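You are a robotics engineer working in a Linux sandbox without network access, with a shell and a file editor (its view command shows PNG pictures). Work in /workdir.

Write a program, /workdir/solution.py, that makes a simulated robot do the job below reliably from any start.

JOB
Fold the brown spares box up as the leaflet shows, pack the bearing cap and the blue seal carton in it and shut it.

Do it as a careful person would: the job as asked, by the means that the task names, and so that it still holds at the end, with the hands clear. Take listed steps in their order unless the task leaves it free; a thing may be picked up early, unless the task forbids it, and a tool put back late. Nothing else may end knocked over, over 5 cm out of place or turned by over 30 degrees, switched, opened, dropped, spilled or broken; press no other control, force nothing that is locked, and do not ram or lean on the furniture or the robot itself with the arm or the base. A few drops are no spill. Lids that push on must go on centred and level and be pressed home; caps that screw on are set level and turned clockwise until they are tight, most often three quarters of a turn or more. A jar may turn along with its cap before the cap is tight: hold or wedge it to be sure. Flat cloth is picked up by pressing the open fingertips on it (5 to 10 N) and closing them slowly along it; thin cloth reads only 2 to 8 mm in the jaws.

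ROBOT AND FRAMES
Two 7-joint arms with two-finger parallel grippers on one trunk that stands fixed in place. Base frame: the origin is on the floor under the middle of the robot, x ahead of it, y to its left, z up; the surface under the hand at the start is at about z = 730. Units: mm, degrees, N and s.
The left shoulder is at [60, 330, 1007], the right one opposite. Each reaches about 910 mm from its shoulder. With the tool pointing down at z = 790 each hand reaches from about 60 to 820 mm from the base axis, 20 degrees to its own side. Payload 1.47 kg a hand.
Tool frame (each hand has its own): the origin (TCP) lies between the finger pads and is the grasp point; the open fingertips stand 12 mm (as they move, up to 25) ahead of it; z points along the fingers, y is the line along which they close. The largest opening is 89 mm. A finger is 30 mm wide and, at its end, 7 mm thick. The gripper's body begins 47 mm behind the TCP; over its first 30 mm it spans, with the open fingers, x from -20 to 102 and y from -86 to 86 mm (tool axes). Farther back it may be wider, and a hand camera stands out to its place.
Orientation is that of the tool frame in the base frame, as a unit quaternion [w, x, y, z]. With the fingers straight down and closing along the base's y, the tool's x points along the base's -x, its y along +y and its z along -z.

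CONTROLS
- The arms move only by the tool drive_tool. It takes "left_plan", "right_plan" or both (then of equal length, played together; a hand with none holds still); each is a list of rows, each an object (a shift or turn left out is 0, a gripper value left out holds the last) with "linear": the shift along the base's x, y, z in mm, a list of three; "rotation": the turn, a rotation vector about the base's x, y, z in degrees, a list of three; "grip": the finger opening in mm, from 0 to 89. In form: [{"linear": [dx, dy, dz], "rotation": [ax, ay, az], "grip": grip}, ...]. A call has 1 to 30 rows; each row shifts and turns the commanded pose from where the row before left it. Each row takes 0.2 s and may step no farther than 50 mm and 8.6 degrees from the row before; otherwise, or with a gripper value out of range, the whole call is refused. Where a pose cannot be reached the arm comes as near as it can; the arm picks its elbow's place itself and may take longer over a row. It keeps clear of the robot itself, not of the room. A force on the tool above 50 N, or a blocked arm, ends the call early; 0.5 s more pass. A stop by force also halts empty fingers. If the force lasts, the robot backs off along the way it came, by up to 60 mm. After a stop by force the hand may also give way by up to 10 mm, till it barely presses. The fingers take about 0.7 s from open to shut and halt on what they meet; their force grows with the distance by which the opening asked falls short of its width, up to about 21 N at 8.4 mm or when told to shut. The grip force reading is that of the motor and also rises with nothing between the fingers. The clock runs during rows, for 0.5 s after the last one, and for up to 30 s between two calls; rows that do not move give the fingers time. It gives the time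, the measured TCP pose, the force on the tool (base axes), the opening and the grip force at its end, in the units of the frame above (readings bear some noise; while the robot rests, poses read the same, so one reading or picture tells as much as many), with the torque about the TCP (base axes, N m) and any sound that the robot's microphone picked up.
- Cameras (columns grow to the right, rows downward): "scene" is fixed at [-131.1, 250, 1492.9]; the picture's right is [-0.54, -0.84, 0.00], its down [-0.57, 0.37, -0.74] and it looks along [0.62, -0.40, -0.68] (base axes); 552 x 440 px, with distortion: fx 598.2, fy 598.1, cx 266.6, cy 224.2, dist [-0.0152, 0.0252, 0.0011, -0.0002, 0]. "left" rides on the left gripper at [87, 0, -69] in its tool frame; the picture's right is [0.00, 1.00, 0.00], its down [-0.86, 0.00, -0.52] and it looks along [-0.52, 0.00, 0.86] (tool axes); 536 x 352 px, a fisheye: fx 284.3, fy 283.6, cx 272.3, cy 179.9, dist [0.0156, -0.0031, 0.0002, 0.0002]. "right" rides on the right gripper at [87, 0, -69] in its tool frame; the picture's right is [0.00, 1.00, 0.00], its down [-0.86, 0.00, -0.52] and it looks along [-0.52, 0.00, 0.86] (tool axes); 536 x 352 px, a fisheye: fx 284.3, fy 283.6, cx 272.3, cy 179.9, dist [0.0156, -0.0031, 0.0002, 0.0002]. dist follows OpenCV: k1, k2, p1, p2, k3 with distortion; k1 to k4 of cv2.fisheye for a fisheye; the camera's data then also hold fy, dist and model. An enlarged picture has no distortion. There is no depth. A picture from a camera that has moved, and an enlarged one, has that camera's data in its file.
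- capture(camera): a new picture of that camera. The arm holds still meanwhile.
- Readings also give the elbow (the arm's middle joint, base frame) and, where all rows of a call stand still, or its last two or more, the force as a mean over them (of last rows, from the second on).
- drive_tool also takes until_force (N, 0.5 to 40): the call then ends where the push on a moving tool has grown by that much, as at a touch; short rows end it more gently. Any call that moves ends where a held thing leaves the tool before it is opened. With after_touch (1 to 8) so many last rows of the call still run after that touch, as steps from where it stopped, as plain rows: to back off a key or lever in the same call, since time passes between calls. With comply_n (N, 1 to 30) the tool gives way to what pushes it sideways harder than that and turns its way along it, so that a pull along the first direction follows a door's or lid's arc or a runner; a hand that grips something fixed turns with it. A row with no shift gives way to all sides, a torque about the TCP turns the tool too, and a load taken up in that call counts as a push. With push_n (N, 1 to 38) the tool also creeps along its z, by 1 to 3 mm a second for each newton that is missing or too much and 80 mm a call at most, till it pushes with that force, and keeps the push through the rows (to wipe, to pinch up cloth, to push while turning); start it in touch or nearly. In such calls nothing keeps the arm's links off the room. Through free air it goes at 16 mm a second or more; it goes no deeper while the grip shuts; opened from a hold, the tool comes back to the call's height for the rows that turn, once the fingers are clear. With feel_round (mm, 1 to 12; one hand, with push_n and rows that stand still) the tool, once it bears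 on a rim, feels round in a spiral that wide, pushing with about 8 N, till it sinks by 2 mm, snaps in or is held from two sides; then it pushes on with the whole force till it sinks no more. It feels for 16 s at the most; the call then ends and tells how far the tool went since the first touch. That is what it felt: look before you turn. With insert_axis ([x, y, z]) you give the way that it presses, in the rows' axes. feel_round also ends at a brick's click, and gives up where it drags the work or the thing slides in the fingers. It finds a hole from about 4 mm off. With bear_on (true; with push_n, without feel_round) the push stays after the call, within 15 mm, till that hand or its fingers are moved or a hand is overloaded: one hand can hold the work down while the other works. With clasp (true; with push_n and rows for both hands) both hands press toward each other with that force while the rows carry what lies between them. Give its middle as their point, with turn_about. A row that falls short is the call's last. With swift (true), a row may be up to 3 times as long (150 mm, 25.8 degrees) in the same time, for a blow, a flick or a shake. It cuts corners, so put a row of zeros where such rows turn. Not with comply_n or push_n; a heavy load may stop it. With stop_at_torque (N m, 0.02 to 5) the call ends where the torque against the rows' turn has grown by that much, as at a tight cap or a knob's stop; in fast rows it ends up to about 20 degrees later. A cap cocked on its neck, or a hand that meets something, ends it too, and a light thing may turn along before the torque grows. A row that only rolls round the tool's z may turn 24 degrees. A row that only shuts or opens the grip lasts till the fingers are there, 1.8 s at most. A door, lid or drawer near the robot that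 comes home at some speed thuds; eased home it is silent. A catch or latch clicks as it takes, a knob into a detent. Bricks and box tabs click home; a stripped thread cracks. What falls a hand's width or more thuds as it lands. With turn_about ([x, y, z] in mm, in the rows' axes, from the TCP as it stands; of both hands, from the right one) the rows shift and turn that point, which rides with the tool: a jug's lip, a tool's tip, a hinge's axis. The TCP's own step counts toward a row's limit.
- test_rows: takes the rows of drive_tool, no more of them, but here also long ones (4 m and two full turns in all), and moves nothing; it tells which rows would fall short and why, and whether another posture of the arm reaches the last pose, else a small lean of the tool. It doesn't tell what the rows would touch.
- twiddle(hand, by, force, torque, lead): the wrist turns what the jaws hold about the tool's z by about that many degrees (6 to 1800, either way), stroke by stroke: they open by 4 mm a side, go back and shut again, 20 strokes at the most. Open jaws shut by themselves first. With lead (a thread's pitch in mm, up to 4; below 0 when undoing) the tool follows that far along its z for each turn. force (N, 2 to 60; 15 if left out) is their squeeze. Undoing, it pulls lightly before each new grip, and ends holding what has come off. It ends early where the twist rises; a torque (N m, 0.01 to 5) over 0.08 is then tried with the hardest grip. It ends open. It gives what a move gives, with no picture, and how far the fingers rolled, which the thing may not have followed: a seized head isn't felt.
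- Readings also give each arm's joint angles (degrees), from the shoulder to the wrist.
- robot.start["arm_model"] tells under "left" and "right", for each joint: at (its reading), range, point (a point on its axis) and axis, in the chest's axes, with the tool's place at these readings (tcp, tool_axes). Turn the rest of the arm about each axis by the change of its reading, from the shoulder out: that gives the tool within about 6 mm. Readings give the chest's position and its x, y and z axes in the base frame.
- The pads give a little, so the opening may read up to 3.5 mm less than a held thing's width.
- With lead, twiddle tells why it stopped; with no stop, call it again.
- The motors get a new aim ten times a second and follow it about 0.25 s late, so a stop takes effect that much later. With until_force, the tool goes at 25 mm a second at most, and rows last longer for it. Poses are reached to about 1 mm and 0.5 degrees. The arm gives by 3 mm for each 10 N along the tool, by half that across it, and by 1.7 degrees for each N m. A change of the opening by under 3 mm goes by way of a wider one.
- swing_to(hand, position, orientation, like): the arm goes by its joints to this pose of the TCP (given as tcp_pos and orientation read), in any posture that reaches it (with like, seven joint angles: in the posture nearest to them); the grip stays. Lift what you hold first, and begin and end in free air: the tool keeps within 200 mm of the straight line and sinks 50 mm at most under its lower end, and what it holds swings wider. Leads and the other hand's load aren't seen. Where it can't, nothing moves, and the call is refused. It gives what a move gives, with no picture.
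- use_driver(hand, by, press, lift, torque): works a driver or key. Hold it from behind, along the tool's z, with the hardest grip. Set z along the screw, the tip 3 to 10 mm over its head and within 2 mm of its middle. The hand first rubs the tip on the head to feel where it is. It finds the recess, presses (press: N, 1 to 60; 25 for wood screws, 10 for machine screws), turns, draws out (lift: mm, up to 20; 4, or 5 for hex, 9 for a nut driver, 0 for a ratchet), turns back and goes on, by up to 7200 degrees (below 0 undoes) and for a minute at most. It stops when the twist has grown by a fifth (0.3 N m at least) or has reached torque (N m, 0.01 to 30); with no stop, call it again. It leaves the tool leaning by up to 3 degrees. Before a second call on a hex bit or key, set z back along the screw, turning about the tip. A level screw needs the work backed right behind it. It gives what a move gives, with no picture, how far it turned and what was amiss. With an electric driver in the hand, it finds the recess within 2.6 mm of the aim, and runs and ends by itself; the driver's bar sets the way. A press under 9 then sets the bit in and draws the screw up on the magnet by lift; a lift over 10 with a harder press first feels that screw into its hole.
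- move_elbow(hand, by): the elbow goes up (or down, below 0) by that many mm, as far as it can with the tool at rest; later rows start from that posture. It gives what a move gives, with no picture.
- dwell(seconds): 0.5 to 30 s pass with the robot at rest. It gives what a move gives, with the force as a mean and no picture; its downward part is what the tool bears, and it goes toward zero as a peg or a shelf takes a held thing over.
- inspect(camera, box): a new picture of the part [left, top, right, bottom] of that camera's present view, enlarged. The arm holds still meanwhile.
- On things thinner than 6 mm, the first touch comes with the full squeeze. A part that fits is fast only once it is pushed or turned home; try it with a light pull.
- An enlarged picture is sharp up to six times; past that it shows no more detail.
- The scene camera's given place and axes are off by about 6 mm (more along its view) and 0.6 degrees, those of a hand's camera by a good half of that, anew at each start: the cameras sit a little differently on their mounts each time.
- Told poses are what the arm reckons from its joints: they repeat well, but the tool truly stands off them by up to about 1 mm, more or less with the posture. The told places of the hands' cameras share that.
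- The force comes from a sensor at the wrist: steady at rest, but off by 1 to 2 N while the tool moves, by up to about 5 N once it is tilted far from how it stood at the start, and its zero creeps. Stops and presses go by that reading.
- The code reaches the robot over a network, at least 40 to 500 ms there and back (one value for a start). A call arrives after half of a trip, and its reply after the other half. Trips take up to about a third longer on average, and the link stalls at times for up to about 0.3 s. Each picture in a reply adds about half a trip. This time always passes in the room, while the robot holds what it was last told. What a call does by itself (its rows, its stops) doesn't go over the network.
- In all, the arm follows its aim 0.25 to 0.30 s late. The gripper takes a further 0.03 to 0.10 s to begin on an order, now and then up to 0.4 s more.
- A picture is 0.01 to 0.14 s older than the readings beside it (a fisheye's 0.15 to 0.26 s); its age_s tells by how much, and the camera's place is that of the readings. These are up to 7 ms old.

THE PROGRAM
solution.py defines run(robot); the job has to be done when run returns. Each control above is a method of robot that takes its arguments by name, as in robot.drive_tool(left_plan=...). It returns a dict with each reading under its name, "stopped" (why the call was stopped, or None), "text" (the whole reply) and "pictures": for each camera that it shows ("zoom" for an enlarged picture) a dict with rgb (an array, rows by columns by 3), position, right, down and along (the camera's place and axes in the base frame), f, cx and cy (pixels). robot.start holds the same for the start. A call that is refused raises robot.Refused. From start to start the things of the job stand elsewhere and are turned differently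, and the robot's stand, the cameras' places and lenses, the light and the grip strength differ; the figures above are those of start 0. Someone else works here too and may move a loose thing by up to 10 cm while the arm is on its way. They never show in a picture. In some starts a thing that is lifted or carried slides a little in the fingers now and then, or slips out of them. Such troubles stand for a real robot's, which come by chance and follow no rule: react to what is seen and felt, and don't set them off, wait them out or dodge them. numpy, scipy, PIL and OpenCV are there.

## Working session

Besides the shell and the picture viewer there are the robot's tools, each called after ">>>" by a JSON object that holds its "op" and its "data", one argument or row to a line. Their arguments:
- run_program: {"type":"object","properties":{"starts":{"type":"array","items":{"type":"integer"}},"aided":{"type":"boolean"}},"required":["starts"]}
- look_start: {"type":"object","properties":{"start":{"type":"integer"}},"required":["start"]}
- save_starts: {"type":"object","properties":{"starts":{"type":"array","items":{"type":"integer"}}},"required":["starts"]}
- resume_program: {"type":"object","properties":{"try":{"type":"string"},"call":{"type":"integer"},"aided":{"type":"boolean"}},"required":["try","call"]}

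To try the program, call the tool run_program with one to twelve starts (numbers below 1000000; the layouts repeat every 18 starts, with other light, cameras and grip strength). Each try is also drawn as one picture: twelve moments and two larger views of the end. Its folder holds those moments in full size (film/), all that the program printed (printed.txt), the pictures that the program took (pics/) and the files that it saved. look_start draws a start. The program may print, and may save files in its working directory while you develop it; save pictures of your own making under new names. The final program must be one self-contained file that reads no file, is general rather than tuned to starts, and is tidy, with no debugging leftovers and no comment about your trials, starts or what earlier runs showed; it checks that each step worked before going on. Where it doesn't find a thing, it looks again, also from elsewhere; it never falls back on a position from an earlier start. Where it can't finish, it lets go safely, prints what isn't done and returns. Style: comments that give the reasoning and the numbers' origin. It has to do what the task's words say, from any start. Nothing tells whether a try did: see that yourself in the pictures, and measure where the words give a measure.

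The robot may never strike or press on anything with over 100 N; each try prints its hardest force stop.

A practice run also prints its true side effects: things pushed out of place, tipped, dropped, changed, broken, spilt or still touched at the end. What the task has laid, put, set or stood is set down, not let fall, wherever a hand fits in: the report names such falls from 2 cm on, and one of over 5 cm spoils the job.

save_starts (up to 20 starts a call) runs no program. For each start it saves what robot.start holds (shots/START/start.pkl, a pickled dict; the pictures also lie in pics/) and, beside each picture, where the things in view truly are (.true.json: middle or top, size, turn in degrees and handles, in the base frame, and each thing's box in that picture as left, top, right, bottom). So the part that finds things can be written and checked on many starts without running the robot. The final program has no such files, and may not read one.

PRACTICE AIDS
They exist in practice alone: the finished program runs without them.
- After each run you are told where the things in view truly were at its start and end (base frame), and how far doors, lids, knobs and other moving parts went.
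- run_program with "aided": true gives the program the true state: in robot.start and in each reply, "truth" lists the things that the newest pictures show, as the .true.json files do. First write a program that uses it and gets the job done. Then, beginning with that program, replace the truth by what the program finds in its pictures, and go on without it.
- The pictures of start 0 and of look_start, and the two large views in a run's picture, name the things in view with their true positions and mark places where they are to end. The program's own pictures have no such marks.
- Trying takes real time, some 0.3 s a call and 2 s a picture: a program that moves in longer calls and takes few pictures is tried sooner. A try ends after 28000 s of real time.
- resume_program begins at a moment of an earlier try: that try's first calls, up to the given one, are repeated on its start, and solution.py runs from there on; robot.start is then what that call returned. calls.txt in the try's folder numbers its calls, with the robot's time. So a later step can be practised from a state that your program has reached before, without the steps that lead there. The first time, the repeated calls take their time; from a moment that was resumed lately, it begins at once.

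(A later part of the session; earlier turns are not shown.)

```bash
cd /workdir && cat src/c_plan.py src/d_arm.py
```

```text
# ---------------------------------------------------------------------------------------------
# Where the box should stand for a step
# ---------------------------------------------------------------------------------------------
SCOOP_OPENING = 75.0            # at this opening a pad's lower corner is the finger's lowest point
SCOOP_LEAN = 20.0               # the pad leans back by this much so that the edge rides on it
EAR_CAMERA = 65.0               # the camera's azimuth at the ears: off the holder and off the wrist's stop
HOLD_LEAN = 24.0                # a holding hand leans out of the working hand's way


class Panel:
    """A flat panel to be scooped up.  Its own frame lies on its crease, -x toward its free edge."""

    def __init__(self, hand, crease, outward, length, along, camera, room):
        self.hand, self.crease, self.yaw, self.length = hand, crease, outward - 180, length
        self.along = along      # where along the edge it is taken
        self.camera = camera    # the hand's camera is on the +y (1) or -y (-1) side of that frame
        self.room = room        # what the hand needs beyond the edge

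    def frame(self, box):
        return box.child(*self.crease, self.yaw)

    def rotation(self, roll, lean, yaw=0):
        """Jaws across the edge: rolled along it, leaning back from it and turned about the vertical."""
        return about_z(yaw * self.camera) @ turn([0, -lean, 0]) @ tool(90 * self.camera, roll, -90 * self.camera)

    def corner(self, x, opening=SCOOP_OPENING):
        """A lower corner of the outer finger's pad, in the tool frame."""
        return np.array([x, -self.camera * opening / 2, tip_z(opening) - 0.5])


# The working hand's camera always points away from the holding hand.
PANELS = {'front': Panel('left', (0, INNER_Y), 90, FRONT_EDGE - INNER_Y, 0, 1, 30),
          'flap': Panel('right', (0, FLAP_Y), -90, FLAP_Y - FLAP_EDGE, 0, -1, 30)}
for _s in (1, -1):
    PANELS['side', _s] = Panel('right', (_s * SIDE_X, 0), 90 - 90 * _s, SIDE_EDGE - SIDE_X, 45 * _s, _s, 45)
    PANELS['wing', _s] = Panel('right', (_s * WING_X, -232), 90 - 90 * _s, WING_EDGE - WING_X, 12 * _s, _s, 45)

# Hand, place and lean's azimuth of the fingertips that hold the card down.
HOLDS = {'base front': ('left', (0, 55), 110), 'base back': ('right', (0, -35), -90),
         'lid': ('left', (0, -150), 95), 'base middle': ('left', (0, 30), 95)}
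TIPS = np.array([0, 0, 25.])
HEEL = np.array([PAD_HALF, 0, 24.5])            # the corner of the shut tips that a leaning hand presses with

# Where each item is set down: side by side, clear of where the wings and the flap go in.
PLACES = {'bearing cap': (-35, -10), 'seal carton': (30, -10)}


def holding_tool(name):
    hand, _, toward = HOLDS[name]
    return tool(90 if hand == 'left' else -90, HOLD_LEAN, toward)


def outline(folded):
    """Points round the card that still lies flat, and round the tray."""
    rings = [[(-105, 90), (105, 90), (105, -138), (99, -303), (-99, -303), (-105, -138), (-105, 90)]]
    if 'front' not in folded:
        rings.append([(-104, 90), (-100, 198), (100, 198), (104, 90)])
    if 'flap' not in folded:
        rings.append([(-93, -303), (-81, -345), (81, -345), (93, -303)])
    for s in (1, -1):
        wide = 112 if ('side', s) in folded else SIDE_EDGE
        rings.append([(s * wide, EAR_Y), (s * wide, -EAR_Y)])
        for end in (1, -1):
            if ('ears', end) not in folded:         # on a standing side an ear splays out
                rings.append([(s * wide, end * EAR_Y), (s * max(wide, 128), end * 138), (s * 104, end * EAR_END)])
        if ('wing', s) not in folded:
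            rings.append([(s * 99, -144), (s * 141, -185), (s * 141, -277), (s * 99, -294)])
    return np.concatenate([np.linspace(a, b, 1 + int(np.hypot(a[0] - b[0], a[1] - b[1]) / 20), endpoint=False)
                           for ring in rings for a, b in zip(ring, ring[1:])])


class Needs:
    """What a step asks of the box's place, all in the box frame."""

    def __init__(self):
        self.poses = []         # (hand, TCP, rotation) that must be in reach
        self.supported = [(x, y) for x in (-95, 95) for y in (-80, 80)]     # points over the bench
        self.free = []          # (x, y, radius) that must be clear

    def reach(self, hand, p, rotation, spot=TIPS, frame=WORLD):
        tcp, rotation, _ = frame.pose(p, rotation, spot)
        self.poses.append((hand, tcp - WORLD.origin, rotation))

    def hold(self, name):
        hand, place, _ = HOLDS[name]
        for z in (CARD, 110):
            self.reach(hand, [*place, z], holding_tool(name), HEEL)

    def scoop(self, name):
        panel = PANELS[name]
        frame, edge, y = panel.frame(WORLD), -panel.length, panel.along
        for x, z, roll, lean, yaw in ((edge - 8, 0, 5, 3, 4), (edge - 8, 110, 5, 3, 4),
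                                      (edge + 12, 15, -13, SCOOP_LEAN, -4), (-22, 38, 0, SCOOP_LEAN, 0),
                                      (42, 15, 0, 0, 0)):
            self.reach(panel.hand, [x, y, z], panel.rotation(roll, lean, yaw), panel.corner(0), frame)
        self.supported += [frame.point([edge - 8, y + d, 0])[:2] for d in (-PAD_HALF, PAD_HALF)]
        self.free += [(*frame.point([edge, y + d, 0])[:2], panel.room) for d in (-PAD_HALF, PAD_HALF)]


def split(step):
    """A step's kind and sign: far (1) or near (-1) for sides and wings, front (1) or back for ears."""
    return step if isinstance(step, tuple) else (step, 0)


def hold_for(step):
    if step in (('ears', 1), 'front'):
        return 'base back'
    return {'flap': 'lid', 'wing': 'lid', 'back': 'base middle'}.get(split(step)[0], 'base front')


def needs_of(step):
    needs = Needs()
    kind, s = split(step)
    if kind != 'handle':
        needs.hold(hold_for(step))
    if kind == 'handle':                            # a standing side, pinched to slide the box
        for z in (20, 110):
            needs.reach('right', (103 * s, -20, z), tool(-90))
    elif kind == 'side':
        needs.scoop(step)
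    elif kind == 'ears':
        for x in (1, -1):
            for p in ((148 * x, 90 * s, 14), (148 * x, 90 * s, 100), (90 * x, 135 * s, 14), (70 * x, 50 * s, 14)):
                needs.reach('left' if s > 0 else 'right', p, tool(EAR_CAMERA * s))
            needs.free += [(148 * x, 90 * s, 28), (120 * x, 135 * s, 24)]
    elif kind == 'front':
        needs.scoop(step)
        needs.reach('left', (0, 45, 50), tool(0, -5, 90))
    elif kind in ('flap', 'wing'):
        needs.scoop(step)
        needs.supported += [(x, y) for x in (-80, 80) for y in (-145, -285)]
    else:                                           # raising the lid, packing and shutting
        needs.reach('right', (0, -300, 14), tool(0))
        needs.reach('right', (0, -345, 8), tool(0, 35, -90))
        needs.reach('right', (0, 25, 52), tool(0, 10, -90))
        needs.reach('right', (0, -90, 190), tool(0, 10, -90))
        needs.supported.append((0, -345))
        needs.free.append((0, -350, 30))
        for place in PLACES.values():
            needs.reach('left', (*place, 90), tool(90, 8, 90))
    return needs


def wrist_distance(hand, tcp, fingers):
    """From the shoulder to the wrist's centre, which lies beside the tool's axis, toward the shoulder."""
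    d = tcp - WRIST_BACK * fingers - SHOULDER[hand]
    along = (d * fingers).sum(-1)
    across = np.sqrt(np.maximum((d * d).sum(-1) - along ** 2, 0))
    return np.hypot(across - WRIST_OFFSET, along)


def wrist_roll(hand, tcp, rotation):
    """The camera's azimuth counted from straight away from the shoulder: the last joint's angle."""
    d = tcp - WRIST_BACK * rotation[..., 2] - SHOULDER[hand]
    return wrap(np.degrees(np.arctan2(rotation[..., 1, 0], rotation[..., 0, 0]) - np.arctan2(d[..., 1], d[..., 0])))


def reach_margin(hand, tcp, rotation):
    """mm to spare: the elbow works between 135 and 649 mm, the last joint up to 175 degrees."""
    distance = wrist_distance(hand, tcp, rotation[..., 2])
    return np.minimum(np.minimum(632 - distance, distance - 160), 2 * (163 - np.abs(wrist_roll(hand, tcp, rotation))))


class Planner:
    """Rates poses of the box (rows of x, y, yaw) by the mm they leave to spare."""

    ENOUGH, AMPLE = 0.0, 12.0

    def __init__(self, bench, items):
        self.bench, self.items = bench, items

    @staticmethod
    def _placed(poses, p):
        c, s = cosd(poses[:, 2]), sind(poses[:, 2])
        return np.stack([poses[:, 0] + c * p[0] - s * p[1], poses[:, 1] + s * p[0] + c * p[1],
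                         np.full(len(poses), BENCH_Z + (p[2] if len(p) > 2 else 0))], -1)

    def _room(self, points, beside_items=0):
        room = self.bench.room(points)
        for name, item in self.items.items():
            over = np.maximum(np.abs(item.local(points)[:, :2]) - np.array(ITEMS[name][:2]) / 2, 0)
            room = np.minimum(room, np.hypot(*over.T) + beside_items)
        return room

    def _gaps(self, poses, folded):
        return np.array([self._room(self._placed(poses, p)) for p in outline(folded)])

    def margin(self, poses, needs):
        turns = Rotation.from_euler('z', poses[:, 2:], degrees=True).as_matrix()
        margins = [reach_margin(hand, self._placed(poses, p), turns @ r) for hand, p, r in needs.poses]
        margins += [self.bench.support(self._placed(poses, p)) - 3 for p in needs.supported]
        # The items are lower than the finger's linkage, so only the finger itself needs room there.
        margins += [self._room(self._placed(poses, (x, y)), max(0, r - 24)) - r for x, y, r in needs.free]
        return np.min(margins, 0)

    def suits(self, box, step):
        return self.margin(np.array([list(box)]), needs_of(step))[0]

    def better_place(self, box, folded, steps, side):
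        """A pose that suits the first of the steps and as many after it as can be, and to which the
        box can slide straight without touching anything, held by this side."""
        here = np.array(list(box))
        poses = np.stack(np.meshgrid(here[0] + np.arange(-160, 161, 8), here[1] + np.arange(-160, 321, 10),
                                     np.arange(-30, 31, 3), indexing='ij'), -1).reshape(-1, 3)
        spare = np.minimum(self.margin(poses, needs_of(('handle', side))), self.margin(poses, needs_of(steps[0])))
        poses, spare = poses[spare > -25], spare[spare > -25]
        # No point of the outline may come nearer to anything than 8 mm, or than it already is.
        least = np.minimum(self._gaps(here[None], folded) - 2, 8)
        for t in np.linspace(1, 1 / 16, 16):        # steps shorter than an item is wide
            clear = (self._gaps(here + t * (poses - here), folded) >= least).all(0)
            poses, spare = poses[clear], spare[clear]
        if not len(poses):
            return None
        for step in steps[1:]:
            also = np.minimum(spare, self.margin(poses, needs_of(step)))
            good = also >= self.ENOUGH + 6          # the card creeps a few mm with each fold
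            if not good.any():
                break
            poses, spare = poses[good], also[good]
        way = np.hypot(*(poses - here)[:, :2].T) + 2 * np.abs(poses[:, 2] - here[2])
        return Frame(*poses[np.argmax(np.minimum(spare, 2 * self.AMPLE) - 0.03 * way)])


# ---------------------------------------------------------------------------------------------
# Moving
# ---------------------------------------------------------------------------------------------
class Slipped(Trouble):
    """The carried item has left the fingers."""


class Hand:
    """One arm.  Rows are steps from the commanded pose, so that pose is kept here as `aim`."""

    def __init__(self, robot, name, readings):
        self.robot, self.name = robot, name
        self.readings = readings                    # the newest reply; both hands share it
        self.sign = 1 if name == 'left' else -1
        self.mount = np.zeros(6)
        self.aim = self.pose()
        self.carrying = self.bearing = False

    def call(self, control, **arguments):
        reply = getattr(self.robot, control)(**arguments)
        self.readings.update(reply)
        return reply

    def pose(self):
        w, x, y, z = self.readings[self.name + '_orientation']
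        return np.array(self.readings[self.name + '_tcp_pos'], float), Rotation.from_quat([x, y, z, w]).as_matrix()

    def force(self):
        return np.array(self.readings[self.name + '_force'], float)

    def opening(self):
        return self.readings[self.name + '_gripper_width']

    def at(self, frame, spot=TIPS):
        """Where a spot of the tool is, in that frame."""
        tcp, rotation = self.pose()
        return frame.local(tcp + rotation @ spot)

    def move(self, waypoints, step=40, spin=8, **options):
        """Drive through waypoints (TCP, rotation, grip).  True if `until_force` ended the way."""
        goals, rows, (p, r) = [], [], self.aim
        for tcp, rotation, grip in waypoints:
            shift, twist = tcp - p, turn_vector(rotation @ r.T)
            n = max(1, int(np.ceil(max(np.linalg.norm(shift) / step, np.linalg.norm(twist) / spin))))
            row = {'linear': (shift / n).tolist(), 'rotation': (twist / n).tolist()}
            rows += [row if grip is None else {**row, 'grip': float(grip)}] * n
            goals += [(p + shift * k / n, turn(twist * k / n) @ r, grip) for k in range(1, n + 1)]
            p, r = tcp, rotation
        for first in range(0, len(rows), 30):
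            why = self.call('drive_tool', **{self.name + '_plan': rows[first:first + 30]}, **options)['stopped']
            if why:
                self.aim = self.pose()
                if 'as was asked' in why:
                    return True
                if 'left the tool' not in why:
                    raise Trouble(f'the {self.name} arm was {why}')
                if self.carrying:
                    raise Slipped('an item slipped out of the fingers')
                # Card that slides off between the pads also counts as a loss: go on from that row.
                row = re.search(r'row (\d+)', why)
                return self.move(goals[first + (int(row[1]) - 1 if row else 0):], step, spin, **options)
        self.aim = p, r
        return False

    def shift(self, vector, grip=None, **options):
        return self.move([(self.aim[0] + vector, self.aim[1], grip)], **options)

    def touch(self, vector, force):
        """Feel along the vector; rows of 2 mm keep the overshoot under 1 mm."""
        return self.shift(vector, step=2, until_force=force)

    def grip(self, opening):
        self.shift(np.zeros(3), opening)
        return self.opening()

    def wait(self, seconds):
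        self.call('dwell', seconds=seconds)

    def swing(self, tcp, rotation):
        """Go by the joints into the elbow-up posture, the arm in the upright plane through the wrist."""
        d = tcp - WRIST_BACK * rotation[:, 2] - SHOULDER[self.name]
        like = [-self.sign * np.degrees(np.arctan2(d[1], d[0])), 15, 0, 100, 0, 60,
                self.sign * wrist_roll(self.name, tcp, rotation)]
        x, y, z, w = Rotation.from_matrix(rotation).as_quat().tolist()
        self.call('swing_to', hand=self.name, position=tcp.tolist(), orientation=[w, x, y, z],
                  like=[float(q) for q in like])
        self.aim = self.pose()

    def hover(self, waypoint):
        """Go to a pose in free air, or as near to it as the arm reaches with ease."""
        tcp, rotation, grip = waypoint
        roll = wrist_roll(self.name, tcp, rotation)
        rotation = about_z(np.clip(roll, -145, 145) - roll) @ rotation
        away = (tcp - SHOULDER[self.name]) * [1, 1, 0]
        places = [tcp + d * away / np.linalg.norm(away) for d in sorted(range(-300, 301, 10), key=abs)]
        tcp = next((p for p in places if reach_margin(self.name, p, rotation) > 5), tcp)
        # Turning in two halves keeps the last joint away from its stop, which lies behind the wrist.
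        here, facing = self.aim
        swing = wrist_roll(self.name, tcp, rotation) - wrist_roll(self.name, here, facing)
        half = [((here + tcp) / 2, about_z(swing / 2) @ facing, grip)] if abs(swing) > 120 else []
        self.move(half + [(tcp, rotation, grip)])

    def bear_down(self, force):
        """Touch down and go on pressing.  The arm flexes sideways under the load and would shove
        the card, so that push is driven out at the tips' stiffness of 1.5 N/mm."""
        free, slide = self.force(), np.zeros(3)
        if not self.touch([0, 0, -14], 3):
            raise Trouble('there is nothing under the holding hand')
        self.bearing = True
        for _ in range(4):
            rows = [{'linear': slide.tolist()}] + [{'linear': [0, 0, 0]}] * 5
            self.call('drive_tool', **{self.name + '_plan': rows}, push_n=force, insert_axis=[0, 0, -1], bear_on=True)
            load = self.force() - free
            if abs(load[2] - force) < 3 and np.hypot(*load[:2]) < 2:
                break
            slide = load * [1, 1, 0] / 1.5

    def rise(self, height):
        """Straight up until the tips are this high.  After a push the commanded pose lies below the
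        measured one, so it is taken anew once the hand is free."""
        if self.bearing:
            self.aim, self.bearing = self.pose(), False
            self.shift([0, 0, 22], step=7)
            self.aim = self.pose()
        missing = height - self.at(WORLD)[2]
        if missing > 2:
            self.shift([0, 0, missing])

    def look(self):
        self.wait(0.5)                              # a fisheye picture is up to 0.26 s old
        return View(self.call('capture', camera=self.name)['pictures'][self.name], self.mount)
```

```bash
cd /workdir && cat src/e_job.py
```

```text
# ---------------------------------------------------------------------------------------------
# The job
# ---------------------------------------------------------------------------------------------
def looking_down(frame, x, y, height, grip, azimuth=0):
    """Waypoint that puts a hand's camera above this place, looking straight down."""
    return frame.pose([x, y, height], tool(azimuth, CAMERA_TILT, azimuth + 180), CAMERA_AT, grip)


class Job:
    def __init__(self, robot):
        readings = dict(robot.start)
        self.left, self.right = Hand(robot, 'left', readings), Hand(robot, 'right', readings)
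        self.hands = {'left': self.left, 'right': self.right}
        self.box = self.planner = self.held = None
        self.items, self.folded, self.packed, self.shut = {}, [], [], False

    # ----- finding things ---------------------------------------------------------------------
    def survey(self):
        """Find the blank, calibrate both cameras on its creases and map the bench."""
        for hand in sorted(self.hands.values(), key=lambda hand: abs(hand.aim[0][1])):
            hand.swing(*looking_down(WORLD, 560, 220 * hand.sign, 470, None)[:2])
        lines = box_lines([])
        for _ in range(3):
            high = {name: [] for name in self.hands}
            # What the open fingers hide in the first picture shows in the second.
            for x, grip in ((560, 89), (440, 0)):
                for name, hand in self.hands.items():
                    hand.hover(looking_down(WORLD, x, 220 * hand.sign, 470, grip))
                    high[name].append(hand.look())
            self.box = max((search_creases(views, []) for views in high.values()), key=lambda found: found[0])[1]
            views = {name: [] for name in self.hands}
            # Seen from two sides, an offset of the camera parts from an offset of the blank.
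            for hand, other in ((self.left, self.right), (self.right, self.left)):
                self.stand_by(other)
                y = 30 if hand is self.left else -120
                for place, azimuth in (((-50, y), 0), ((0, y + 70 * hand.sign), 90 * hand.sign)):
                    hand.hover(self.box.pose([*place, 170], tool(azimuth), TIPS, 0))
                    views[hand.name].append(hand.look())
            fits = [fit_box(view, self.box, lines) for seen in views.values() for view in seen]
            if all(agree.min() >= 4 for _, agree in fits):
                break
            self.stand_by(self.right)
        else:
            raise Trouble('the blank was not found')
        self.box, mounts = calibrate({name: views[name] + high[name] for name in views}, self.box, lines)
        for name, hand in self.hands.items():
            hand.mount = mounts[name]
            for view in high[name]:
                view.mount = mounts[name]
        high = high['left'] + high['right']
        for name in ITEMS:
            found = find_item(high, name, self.box)
            if found:
                self.items[name] = found
        self.planner = Planner(Bench(high, self.box, self.items.values()), self.items)

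    def stand_by(self, hand, box=None):
        """Up and off to the hand's own end of the box."""
        hand.rise(130)
        y = 230 if hand is self.left else -340
        hand.hover((box or self.box).pose([0, y, 230], tool(70 * hand.sign), TIPS, 0))

    def locate(self, hand):
        """Correct the box's pose by a look from beside the holding hand."""
        y = 110 if hand is self.left else -290 if self.held == 'lid' else -150
        lines = box_lines(self.folded)
        hand.rise(110)
        for z in (150, 260, 200):
            hand.hover(self.box.pose([0, y, z], tool(80 * hand.sign), TIPS, 0))
            view = hand.look()
            box, agree = fit_box(view, self.box, lines)
            if agree.min() < 3 or agree.sum() < 12:         # someone may have moved it
                box, agree = fit_box(view, search_creases([view], self.folded)[1], lines)
            if agree.min() >= 3 and agree.sum() >= 12:
                self.box = box
                return view
        raise Trouble('the box was lost from sight')

    def find(self, name):
        """Look for an item with the left hand: where it last was, then round the box."""
        places = [self.box.child(x, y) for x, y in ((60, 150), (0, 300), (200, 50), (0, -50))]
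        if name in self.items:
            places.insert(0, self.items[name])
        self.left.rise(130)
        for place in places:
            self.left.hover(looking_down(WORLD, place.x - 30, place.y, 330, 89))
            found = find_item([self.left.look()], name, self.box)
            if found:
                self.items[name] = found
                return found
        raise Trouble(f'the {name} was not found')

    # ----- getting ready for a step -----------------------------------------------------------
    def let_go(self):
        for hand in self.hands.values():
            if hand.bearing:
                hand.rise(110)
        self.held = None

    def hold(self, name):
        if self.held != name:
            self.let_go()
            hand, place, _ = HOLDS[name]
            self.stand_by(self.left if hand == 'right' else self.right)
            hand = self.hands[hand]
            hand.rise(110)
            above, near = (self.box.pose([*place, z], holding_tool(name), HEEL, 0) for z in (110, 10))
            hand.hover(above)
            hand.move([above, near], step=25)
            hand.bear_down(28)          # at a friction of 0.5 this holds against the scoop's 8 N
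            self.held = name

    def slide_box(self, steps):
        """Pinch a standing side and slide the box to where the next steps are within reach."""
        sides = [s for s in (1, -1) if ('side', s) in self.folded]
        side = max(sides, key=lambda s: self.planner.suits(self.box, ('handle', s)))
        goal = self.planner.better_place(self.box, self.folded, steps, side)
        if goal is None or self.planner.suits(goal, steps[0]) < self.planner.suits(self.box, steps[0]) + 5:
            return
        self.let_go()
        self.stand_by(self.left, max(self.box, goal, key=lambda frame: frame.y))
        self.locate(self.right)
        start, hand = np.array(list(self.box)), self.right

        def handle(t, z, grip):
            return Frame(*(start + t * (np.array(list(goal)) - start))).pose([103 * side, -20, z], tool(-90), TIPS, grip)

        hand.move([handle(0, 110, 44), handle(0, 20, 44)], step=30)
        if not 1 < hand.grip(0) < 8:
            raise Trouble('the side is not between the fingers')
        hand.move([handle(t, 20, 0) for t in np.linspace(0.1, 1, 10)], step=15)
        self.box = goal
        hand.grip(44)
        hand.rise(110)

    def make_ready(self, steps):
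        """Bring the box within reach, hold it down and see where it then lies."""
        name = hold_for(steps[0])
        holder, place, _ = HOLDS[name]
        worker = self.left if holder == 'right' else self.right
        for _ in range(3):
            if self.folded and self.planner.suits(self.box, steps[0]) < 0:
                self.slide_box(steps)
            self.hold(name)
            self.locate(worker)
            if np.hypot(*(self.hands[holder].at(self.box, HEEL)[:2] - place)) < 16:
                return worker
            self.let_go()
        raise Trouble('the box does not stay where it is seen')

    # ----- folding ----------------------------------------------------------------------------
    def scoop(self, panel, radius, chain=False):
        """Get a flat panel's edge onto the outer finger's pad and raise it by 40 degrees.

        The finger is too thick to go under the card.  So one corner of the pad is pressed against
        the edge and lifts it by friction, while the hand rolls till the other corner is back on
        the bench; a small twist then brings that corner under the edge.  Returns the hand's pose
        as a function of the panel's angle."""
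        hand, frame, edge = self.hands[panel.hand], panel.frame(self.box), -panel.length
        first, second = panel.corner(-PAD_HALF), panel.corner(PAD_HALF)
        square, rolled = panel.rotation(5, 3.2, 4.5), panel.rotation(-13, 6.2, 4.5)
        level = second - [0, 0, (rolled @ (second - first))[2] / rolled[2, 2]]      # as high as `first`
        y0 = panel.along - PAD_HALF * panel.camera
        y1 = y0 + (rolled @ (level - first))[1]

        def at(x, z):
            return frame.pose([x, y0, z], square, first, SCOOP_OPENING)

        def load():
            return (hand.force() - free) @ frame.axes

        def swept(angle, opening=SCOOP_OPENING):
            # The squeeze fades as the panel comes to lie on the pad; past upright the tip takes over.
            bite = (np.interp(angle, [10, 25, 50], [squeeze, squeeze + 4, 18]) if chain
                    else np.interp(angle, [20, 35, 60], [squeeze, squeeze * 0.7, 2]))
            over, early = np.interp(angle, [85, 110], [0, 1]), np.interp(angle, [25, 60], [1, 0])
            r = radius - bite - 5 * over
            p = [met + radius - r * cosd(angle) - 1.5 * over * sind(angle), y1,
                 bench + r * sind(angle) + sag * np.interp(angle, [20, 50], [1, 0]) + 1.5 * over * (1 - cosd(angle))]
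            lean = np.interp(angle, [8, 20, 60, 90], [10, SCOOP_LEAN, SCOOP_LEAN, 0])
            spot = level + over * (second - level) + panel.corner(PAD_HALF, opening) - second
            return frame.pose(p, panel.rotation(-13 * early, lean, -4.5 * early), spot, opening)

        hand.hover(at(edge + 9, 110))
        hand.move([at(edge + 9, 110), at(edge + 9, 9)], step=30)
        free = hand.force()
        if not hand.touch([0, 0, -10], 2):
            raise Trouble('the panel is not under the finger')
        top, met = hand.at(frame, first)[2], edge
        for _ in range(4):
            hand.move([at(met - 6, top + 4), at(met - 6, top + 1)])
            if hand.touch([0, 0, -4.5], 2):
                bench = hand.at(frame, first)[2]
            else:                                   # the edge overhangs the bench
                bench = top - 2.5
                hand.shift([0, 0, bench - hand.at(frame, first)[2]])
            for _ in range(3):
                hand.touch(frame.axes @ [13, 0, 0], 3)
                met = hand.at(frame, first + [0, panel.corner(0, hand.opening())[1] - first[1], 0])[0]
                if met > edge - 2.5:
                    break
                hand.shift([0, 0, 0.6])             # it was the bench that held the finger back
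            squeeze = 8 + load()[0]                 # 8 N, at the finger's 1 N/mm
            hand.move([at(met + squeeze, bench - 1)])
            # The arm bends under that load and moves the corner up or down: aim off by as much.
            sag = bench - 1 + load()[2] / 3 - hand.at(frame, first)[2]
            roll = [(7.5, y0, rolled, first), (7.5, y0, panel.rotation(-13, 6.2, 0), first),
                    (7.5, y1, panel.rotation(-13, 6.2, -4.5), level), (12, y1, panel.rotation(-13, 10.2, -4.5), level)]
            way = [frame.pose([met + squeeze + z * z / 2 / radius, y, bench + z + sag], rotation, spot)
                   for z, y, rotation, spot in roll]
            way += [swept(a) for a in [np.degrees(19 / radius)] + [15, 20] * chain + [30, 40]]
            hand.move(way, step=2.5, spin=4)
            if np.hypot(load()[0], load()[2]) > 2:  # the crease pushes back with 3 to 7 N
                return swept, load
            hand.move([at(met - 6, 30)])
        raise Trouble('the panel did not come up')

    def fold_panel(self, step, furthest):
        """A crease keeps about two thirds of its bend, so the panel goes over well past upright."""
        panel = PANELS[step]
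        hand = self.hands[panel.hand]
        swept, load = self.scoop(panel, panel.length)
        hand.move([swept(a, np.interp(a, [50, 120], [SCOOP_OPENING, 25])) for a in np.linspace(48, furthest, 17)])
        hand.wait(3)
        pressed = load()[2]
        hand.move([swept(a, 25) for a in np.linspace(furthest, 70, 9)[1:]])
        hand.shift(panel.frame(self.box).axes @ [-8, 0, 0])
        hand.rise(110)
        if pressed < 1.5:
            raise Trouble('the panel slid off the finger')

    def fold_ears(self, hand, end):
        """Sweep both ears of one end inward with the shut fingers, 36 mm from their creases."""
        rotation = tool(EAR_CAMERA * end)
        axes = rotation[:2, :2]
        for side in (-1, 1):
            def at(angle, gap=0, z=14):
                along = np.array([-side * sind(angle), end * cosd(angle)])
                out = np.array([side * cosd(angle), end * sind(angle)])
                corner = axes @ (np.clip(2.5 * out @ axes, -1, 1) * [16, 13])      # half the shut fingers' section
                p = [103 * side, EAR_Y * end] + 36 * along + (CARD / 2 + gap) * out + corner
                return self.box.pose([*p, z], rotation, TIPS, 0)

            hand.move([at(-40, 8, 100), at(-40, 8)], step=30)      # an ear splays out by up to 25 degrees
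            hand.move([at(a) for a in np.linspace(-40, 160, 17)])
            hand.wait(2)
            hand.move([at(a) for a in np.linspace(160, 85, 6)] + [at(85, 0, 100)])

    def right_sides(self):
        """Folding the ears leans the sides out again; stand them up so the front wall clears the ears."""
        rotation = tool(EAR_CAMERA)
        half = np.abs(rotation[0, :2]) @ [PAD_HALF, 12]
        for side in (1, -1):
            def at(gap, z):
                return self.box.pose([side * (SIDE_X + half + gap), 60, z], rotation, TIPS, 0)

            self.left.move([at(28, 100), at(28, 38)], step=30)
            self.left.move([at(-1.5, 38), at(14, 38)], step=8)
            self.left.move([at(21, 100)])

    def roll_front_wall(self):
        """Raise the front wall, roll its inner half over the ears and squeeze its tabs home."""
        hand, panel = self.left, PANELS['front']
        self.right_sides()
        self.scoop(panel, FRONT_EDGE - WALL_Y, chain=True)

        def pad(finger, y, z, lean, opening):
            """The tip of the outer (1) or the inner (-1) finger at this place."""
            return self.box.pose([0, y, z], tool(0, lean, 90), [0, -finger * opening / 2, tip_z(opening)], opening)

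        # The outer pad stands the wall up and lays the inner half level over the ears.
        way = [pad(1, *arc(WALL_Y, PIVOT_Z, 91, a), lean, opening) for a, lean, opening in zip(
            np.linspace(50, 93, 7), np.maximum(np.linspace(20, -4, 7), 0), np.linspace(75, 34, 7))]
        way += [pad(1, *arc(86, RIM_Z, 39, a), 0, np.interp(a, [132, 156], [30, 22])) for a in range(108, 157, 12)]
        way += [pad(1, *arc(84, RIM_Z, 39, a), 0, opening) for a, opening in ((168, 16), (178, 10), (184, 4), (186, 0))]
        hand.move(way, step=15)
        # The inner finger stays on it while the outer one opens over the rim, to back the wall.
        way = [pad(-1, 42, 50, np.interp(opening, [0, 30], [-6, -12]), opening) for opening in range(0, 61, 6)]
        hand.move(way + [pad(-1, 42, 50, lean, 60) for lean in (-6, 2, 10, 18)], step=15)
        way = [pad(-1, *arc(80, 53, 41, a), lean, opening) for a, lean, opening in (
            (192, 18, 56), (202, 16, 52), (213, 12, 46), (225, 8, 40))]
        hand.move(way + [pad(-1, 57, 22, 4, 33), pad(1, 89, 20, 0, 30)], step=15)
        # The tabs only go home when they are pushed low down.
        hand.move([pad(1, 89, 8, 0, 34)])
        for opening in (26, 20, 14, 8):
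            hand.move([pad(1, 89, 8, 0, opening)])
        thickness = hand.grip(0)
        hand.move([pad(1, 93, 9, 0, 26)])
        hand.rise(110)
        if not 6 < thickness < 12.5:                # wall, ear and inner wall: three cards
            raise Trouble('the front wall is not locked')

    def lid_pusher(self, angle, radius):
        """Shut fingers behind the lid, on a circle about the back wall's lower crease."""
        lean = np.interp(angle, [10, 50, 90], [35, 30, 10])
        return self.box.pose([0, *arc(-WALL_Y, PIVOT_Z, radius, 180 - angle)], tool(0, lean, -90), TIPS, 0)

    def lid_closer(self, angle, radius):
        """Shut fingers on the lid, while it stands open by this angle on the upright back wall."""
        y, z = arc(-WALL_Y, 52.4, radius, angle)
        return self.box.pose([0, y - 2.5 * sind(angle), z + 2.5 * cosd(angle)], tool(0, 10, -90), TIPS, 0)

    def raise_lid(self):
        """Lift the lid by its flap so that it stays off the bench, then bend both creases from behind."""
        hand = self.right

        def by_flap(angle, grip, up=14):
            y, z = arc(-WALL_Y, PIVOT_Z, -FLAP_Y - WALL_Y, 180 - angle)
            return self.box.pose([0, y + up * sind(angle), z + up * cosd(angle)], tool(0, 0.75 * angle, 90), TIPS, grip)

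        hand.hover(by_flap(0, 45, 100))
        hand.move([by_flap(0, 45, 100), by_flap(0, 45)], step=30)
        if not 1 < hand.grip(0) < 8:
            raise Trouble('the flap is not between the fingers')
        hand.move([by_flap(a, 0) for a in [*np.linspace(4, 52, 10), *np.linspace(45, 22, 4)]])
        hand.grip(45)
        hand.shift(self.box.axes @ [0, 10, 70])
        hand.move([self.box.pose([0, y, z], tool(0, lean, -90), TIPS, 0)
                   for y, z, lean in ((-345, 170, 20), (-345, 8, 35), (-293, 8, 35))], step=30)
        hand.move([self.lid_pusher(a, 200) for a in np.linspace(5, 50, 9)]
                  + [self.lid_pusher(a, 190) for a in np.linspace(56, 86, 6)]
                  + [self.lid_closer(a, 135) for a in np.linspace(90, 55, 6)])
        hand.move([self.lid_closer(a, 135) for a in np.linspace(65, 105, 5)]
                  + [self.lid_pusher(a, 190) for a in np.linspace(72, 40, 6)])
        hand.move([self.box.pose([0, -310, 140], tool(0, 20, -90), TIPS, 0)])
        hand.rise(230)

    def fold(self, step, worker):
        kind, sign = split(step)
        if kind == 'ears':
            self.fold_ears(worker, sign)
        elif kind == 'front':
            self.roll_front_wall()
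        elif kind == 'back':
            self.raise_lid()
        else:
            self.fold_panel(step, 176 if kind == 'flap' else 162)

    # ----- packing ----------------------------------------------------------------------------
    def best_grasp(self, name, item):
        """The tool's rotation at the item and at its place in the box: as upright as reach allows."""
        options = []
        for azimuth in range(0, 360, 180 if name == 'bearing cap' else 90):
            for lean in range(-24, 25, 6):          # along the pads, which then still lie flat on the item
                for tilt in (-10, -5, 0, 5, 10):
                    rotation = tool(azimuth, lean, azimuth) @ turn([tilt, 0, 0])
                    pick = [item.pose([0, 0, z], rotation, TIPS) for z in (8, 80)]
                    place = self.box.child(*PLACES[name], 90 - azimuth)
                    put = [place.pose([0, 0, z], rotation, TIPS) for z in (8, 80)]
                    spare = min(reach_margin('left', tcp, r) for tcp, r, _ in pick + put)
                    cost = abs(lean) + 3 * abs(tilt) + abs(wrist_roll('left', *pick[0][:2]) - 30) / 30
                    options.append((cost - 5 * min(spare - 3, 0), rotation, place))
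        return min(options, key=lambda option: option[0])[1:]

    def in_box(self, name):
        """Whether the item lies on the floor of the box, clear of where the wings and the flap go."""
        length, width, _ = ITEMS[name]
        corners = self.box.local(self.items[name].point([[x * length / 2, y * width / 2, 0] for x in (-1, 1) for y in (-1, 1)]))
        return bool((np.abs(corners[:, :2]) < [88, 68]).all())

    def pack(self, name):
        hand, width = self.left, ITEMS[name][1]
        item = self.find(name)
        for _ in range(4):                          # until it lies still under the hand
            rotation, place = self.best_grasp(name, item)
            hand.hover(item.pose([0, 0, 85], rotation, TIPS, 89))
            seen = find_item([hand.look()], name, self.box, near=item) or self.find(name)
            moved, item = np.linalg.norm(seen.origin - item.origin), seen
            self.items[name] = item
            if moved < 10:
                break
        rotation, place = self.best_grasp(name, item)
        low = 6 + np.abs(rotation[2, :2]) @ [PAD_HALF, width / 2 + 14]     # keeps a leaning tip off the bench
        hand.move([item.pose([0, 0, z], rotation, TIPS, width + 24) for z in (85, 40)], step=25)
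        if hand.move([item.pose([0, 0, low], rotation, TIPS)], step=5, until_force=8):
            raise Trouble(f'a finger came down on the {name}')
        if abs(hand.grip(0) - width) > 7:
            raise Trouble(f'the {name} is not between the fingers')
        hand.carrying = True
        clear = low + RIM_Z + 14
        hand.move([item.pose([0, 0, clear], rotation, TIPS)], step=20)
        hand.hover(place.pose([0, 0, clear], rotation, TIPS))
        if abs(hand.opening() - width) > 7:
            raise Slipped(f'the {name} slipped out of the fingers')
        hand.move([place.pose([0, 0, z], rotation, TIPS) for z in (clear, low + 28)], step=15)
        hand.touch([0, 0, -30], 3)
        hand.carrying = False
        hand.grip(width + 16)
        hand.rise(110)

    def pack_all(self):
        self.let_go()
        self.stand_by(self.right)
        for name in ITEMS:
            for _ in range(5):
                self.locate(self.left)
                try:
                    self.pack(name)
                    self.items[name] = self.box.child(*PLACES[name])
                    self.find(name)
                    if self.in_box(name):
                        self.packed.append(name)
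                        break
                except Trouble as trouble:
                    print('Trying again:', trouble)
                    self.get_clear()
            else:
                raise Trouble(f'the {name} is not in the box')

    # ----- shutting ---------------------------------------------------------------------------
    def shut_lid(self):
        """The left fingers press on the front wall: they hold the box and lead the flap in like a
        shoehorn.  The wings' slanted edges lead themselves in."""
        left, right = self.left, self.right
        self.locate(left)
        horn = [self.box.pose([0, 74, z], tool(90, 20, 90), [-PAD_HALF, 0, 25], 0) for z in (110, 66)]
        left.move(horn, step=25)
        left.bear_down(12)
        right.hover(self.box.pose([0, -310, 230], tool(0, 20, -90), TIPS, 0))
        right.move([self.box.pose([0, -310, 120], tool(0, 30, -90), TIPS, 0)]
                   + [self.lid_pusher(a, 190) for a in np.linspace(32, 86, 10)])
        free = right.force()
        right.move([self.lid_closer(a, np.interp(a, [42, 90], [110, 135])) for a in np.linspace(90, 10, 14)])
        left.rise(130)
        self.stand_by(left)
        right.move([self.lid_closer(a, 110) for a in (6, 3, 0, -2)])
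        right.wait(3)
        right.move([self.lid_closer(a, 110) for a in (5, 10, 20)])
        right.rise(130)
        self.shut = True

    # ----- all of it --------------------------------------------------------------------------
    def get_clear(self):
        """Open whatever pinches, set nothing down from a height, and lift both hands."""
        for hand in self.hands.values():
            hand.aim, hand.carrying = hand.aim if hand.bearing else hand.pose(), False
            if not hand.bearing and 1 < hand.opening() < 60:
                hand.grip(hand.opening() + 20)
        for hand in sorted(self.hands.values(), key=lambda hand: hand.bearing):
            hand.rise(130)
        self.held = None

    def do_all(self):
        self.survey()
        first = max((1, -1), key=lambda s: self.planner.suits(self.box, ('side', s)))
        steps = [('side', first), ('side', -first), ('ears', -1), ('ears', 1), 'front',
                 'flap', ('wing', 1), ('wing', -1), 'back']
        while steps := [step for step in steps if step not in self.folded]:
            for tries_left in (2, 1, 0):
                try:
                    self.fold(steps[0], self.make_ready(steps))
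                    break
                except Trouble as trouble:
                    if not tries_left:
                        raise
                    print('Trying again:', trouble)
                    self.get_clear()
            self.folded.append(steps[0])
        self.pack_all()
        self.shut_lid()
        self.stand_by(self.right)


def run(robot):
    job = Job(robot)
    try:
        job.do_all()
        print('The box is folded, packed and shut.')
    except (Trouble, robot.Refused) as trouble:
        print(f'Not finished: {trouble}.  Folded: {job.folded}; packed: {job.packed}; the lid is not shut.')
        try:
            job.get_clear()
        except (Trouble, robot.Refused) as trouble:
            print(f'The hands are not clear: {trouble}.')
```

```bash
cd /workdir && cat dev/hook.py
```

```text
# ======================= DEV HOOK (never in the final program) =======================
import os, pickle, builtins, traceback, time as _time
np.set_printoptions(precision=1, suppress=True, linewidth=250)
CFG = dict(CONFIG)
_log = open('log.txt', 'a')
def log(*a): builtins.print(' '.join(' '.join(str(x) for x in a).split()), file=_log, flush=True)
def print(*a): builtins.print(*a); log('PRINT', *a)
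TRUTH = {}; NCALL = [CFG.get('call', 0)]; JOB = []
SHORT={'left side':'Ls','right side':'Rs','left front ear':'LF','right front ear':'RF','left back ear':'LB','right back ear':'RB','front wall':'fw','wall top':'wt','inner wall':'iw','back wall':'bw','lid':'lid','left lid wing':'Lw','right lid wing':'Rw','lid flap':'fl'}
def take(r):
    for t in r.get('truth') or []: TRUTH[t['name'].replace('brown spares box ', '')] = dict(t, n=NCALL[0])
def trueframe():
    if 'brown spares box' not in TRUTH: return None
    n = TRUTH['brown spares box']['n']; t = {k: v for k, v in TRUTH.items() if v['n'] == n}
    ref = {'right side': (-101.5, 0), 'left side': (101.5, 0), 'front wall': (0, 86.6), 'back wall': (0, -86.6)}
    if abs(t.get('back wall', {'now': 9})['now']) < 2:
        ref['lid'] = (0, -137.5)
        if abs(t.get('lid', {'now': 9})['now']) < 2: ref.update({'lid flap': (0, -300.6), 'left lid wing': (97, -219.2), 'right lid wing': (-97, -219.2)})
    A = np.array([(0, 0)] + [ref[k] for k in ref if k in t], float); Q = np.array([t['brown spares box']['centre'][:2]] + [t[k]['pivot'][:2] for k in ref if k in t], float)
    a = A - A.mean(0); q = Q - Q.mean(0)
    ang = np.degrees(np.arctan2((a[:, 0] * q[:, 1] - a[:, 1] * q[:, 0]).sum(), (a * q).sum())) if len(A) > 3 else wrap(t['brown spares box']['yaw'] + 180)
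    return Frame(*(Q.mean(0) - about_z(ang)[:2, :2] @ A.mean(0)), ang)
def err(f, t=None):
    t = t or trueframe()
    return None if t is None or f is None else np.r_[t.local(f.origin)[:2], wrap(f.yaw - t.yaw)]
def angles(): return ' '.join(f"{v}={TRUTH[k]['now']:.0f}" for k, v in SHORT.items() if k in TRUTH and abs(TRUTH[k]['now']) > 1.5)
_call = Hand.call
def call(self, control, **a):
    r = _call(self, control, **a); NCALL[0] += 1; take(r); job = JOB[0]; box = job.box or WORLD
    odd = {k: r[k] for k in r if 'reach' in k or 'short' in k or 'sound' in k or 'hear' in k or 'micro' in k}
    if control != 'capture' and (control != 'dwell' or a['seconds'] > .6):
        f = [x.name for x in traceback.extract_stack()[:-1] if x.name not in ('move', 'shift', 'call', 'wrapped')]
        o = job.left if self is job.right else job.right
        why = r['stopped'] and ('T' if 'as was asked' in r['stopped'] else 'STOP ' + r['stopped'][:90])
        log(f"{NCALL[0]} {r['clock']:.0f}s", '.'.join(f[-2:]), self.name[0], self.at(box, [0, 0, tip_z(self.opening())]), 'F', self.force() @ box.axes, f'g{self.opening()}',
            'o', np.round(o.force() @ box.axes).astype(int), '|', angles(), '|', err(job.box), why or '', odd or '',
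            np.round(r[self.name + '_joint angles']).astype(int) if odd or f[-1] == 'hover' else '')
    return r
Hand.call = call
_look = Hand.look; LOOKS = []
def look(self):
    v = _look(self); job = JOB[0]; t = trueframe()
    LOOKS.append(dict(call=NCALL[0], hand=self.name, picture=v.picture, mount=self.mount, true=t and list(t), guess=job.box and list(job.box), folded=list(job.folded), held=job.held,
                      truth={k: dict(x) for k, x in TRUTH.items()}, by=[x.name for x in traceback.extract_stack()[-4:-1]]))
    pickle.dump(LOOKS[-1], open(f'look_{NCALL[0]:04d}.pkl', 'wb'))
    return v
Hand.look = look
if CFG.get('truebox'):
    _fit = fit_box
    def fit_box(view, guess, lines, reach=14):
        if JOB[0].planner is None: return _fit(view, guess, lines, reach)
        if lines:
            f, n = _fit(view, guess, lines, reach); log('  fit', err(f), n)
        return trueframe(), np.array([20, 20])
_locate = Job.locate
def locate(self, hand, *a):
    v = _locate(self, hand, *a); log('  located', np.array(list(self.box)), 'err', err(self.box)); return v
Job.locate = locate
_fi = find_item
def find_item(views, name, box, near=None):
    f = _fi(views, name, box, near); t = TRUTH.get('blue seal carton' if name == 'seal carton' else name)
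    t = t and Frame(*t['centre'][:2], t['yaw']); e = t and err(f, t)
    if e is not None: P = 180 if name == 'bearing cap' else 90; e[2] = (e[2] + P / 2) % P - P / 2
    log('  item', name, f and np.array(list(f)), 'err', e)
    return t if CFG.get('trueitems') and t else f
find_item.__name__ = 'find_item'
def save(job, tag):
    b = job.planner.bench
    pickle.dump(dict(box=list(job.box), items={k: list(v) for k, v in job.items.items()}, folded=job.folded, packed=job.packed, held=job.held, edge=b.edge, distance=b.distance, truth=TRUTH,
                     hands={k: (h.mount, h.aim, h.bearing) for k, h in job.hands.items()}, readings={k: v for k, v in job.left.readings.items() if k != 'pictures'}), open(f'state_{NCALL[0]}.pkl', 'wb'))
    log('=====', tag, 'call', NCALL[0], np.array(list(job.box)))
for _n in ('make_ready', 'pack_all', 'shut_lid'):
    def wrapped(self, *a, _f=getattr(Job, _n), _n=_n):
        save(self, (_n, a and a[0][0], a and round(self.planner.suits(self.box, a[0][0])))); return _f(self, *a)
    setattr(Job, _n, wrapped)
_survey = Job.survey
def survey(self):
    if 'call' not in CFG:
        _survey(self); log('mounts', self.left.mount, self.right.mount, 'err', err(self.box), 'edge', self.planner.bench.edge * [1, 1000]); return
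    s = pickle.load(open(f"/workdir/runs/{CFG['try']}/state_{CFG['call']}.pkl", 'rb'))
    self.box = Frame(*s['box']); self.items = {k: Frame(*v) for k, v in s['items'].items()}; self.folded, self.packed, self.held = s['folded'], s['packed'], s['held']
    b = Bench.__new__(Bench); b.edge, b.distance = s['edge'], s['distance']; self.planner = Planner(b, self.items); TRUTH.update(s['truth'])
    for k, h in self.hands.items(): h.mount, h.aim, h.bearing = s['hands'][k]
Job.survey = survey
_init = Job.__init__
def init(self, robot):
    if 'call' in CFG and 'left_tcp_pos' not in robot.start:
        robot.start.update(pickle.load(open(f"/workdir/runs/{CFG['try']}/state_{CFG['call']}.pkl", 'rb'))['readings'])
    _init(self, robot); JOB.append(self); take(robot.start)
Job.__init__ = init
_run = run
def run(robot):
    try: _run(robot)
    except Exception: log(traceback.format_exc()); raise
    log('END', angles())
```

```bash
cd /workdir; ls runs | tail -30; ls runs/041_start13 | head -60
```

```text
031_start9
032_start9
033_start9
034_start9
035_start9
036_start9
037_start9
038_start9
039_start0
039_start1
039_start2
039_start3
039_start4
039_start5
040_start10
040_start11
040_start12
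040_start13
040_start14
040_start15
040_start16
040_start17
040_start6
040_start7
040_start8
040_start9
041_start13
041_start16
041_start3
041_start9
calls.txt
film
film.png
log.txt
look_0005.pkl
look_0008.pkl
look_0011.pkl
look_0014.pkl
look_0018.pkl
look_0021.pkl
look_0025.pkl
look_0028.pkl
look_0037.pkl
look_0053.pkl
look_0077.pkl
look_0098.pkl
look_0110.pkl
look_0144.pkl
look_0159.pkl
look_0175.pkl
look_0191.pkl
look_0219.pkl
look_0236.pkl
look_0239.pkl
look_0242.pkl
look_0255.pkl
look_0258.pkl
look_0261.pkl
look_0264.pkl
look_0277.pkl
look_0280.pkl
pics
printed.txt
solution.py
state_106.pkl
state_137.pkl
state_172.pkl
state_188.pkl
state_206.pkl
state_230.pkl
state_277.pkl
state_28.pkl
state_50.pkl
state_74.pkl
state_85.pkl
```

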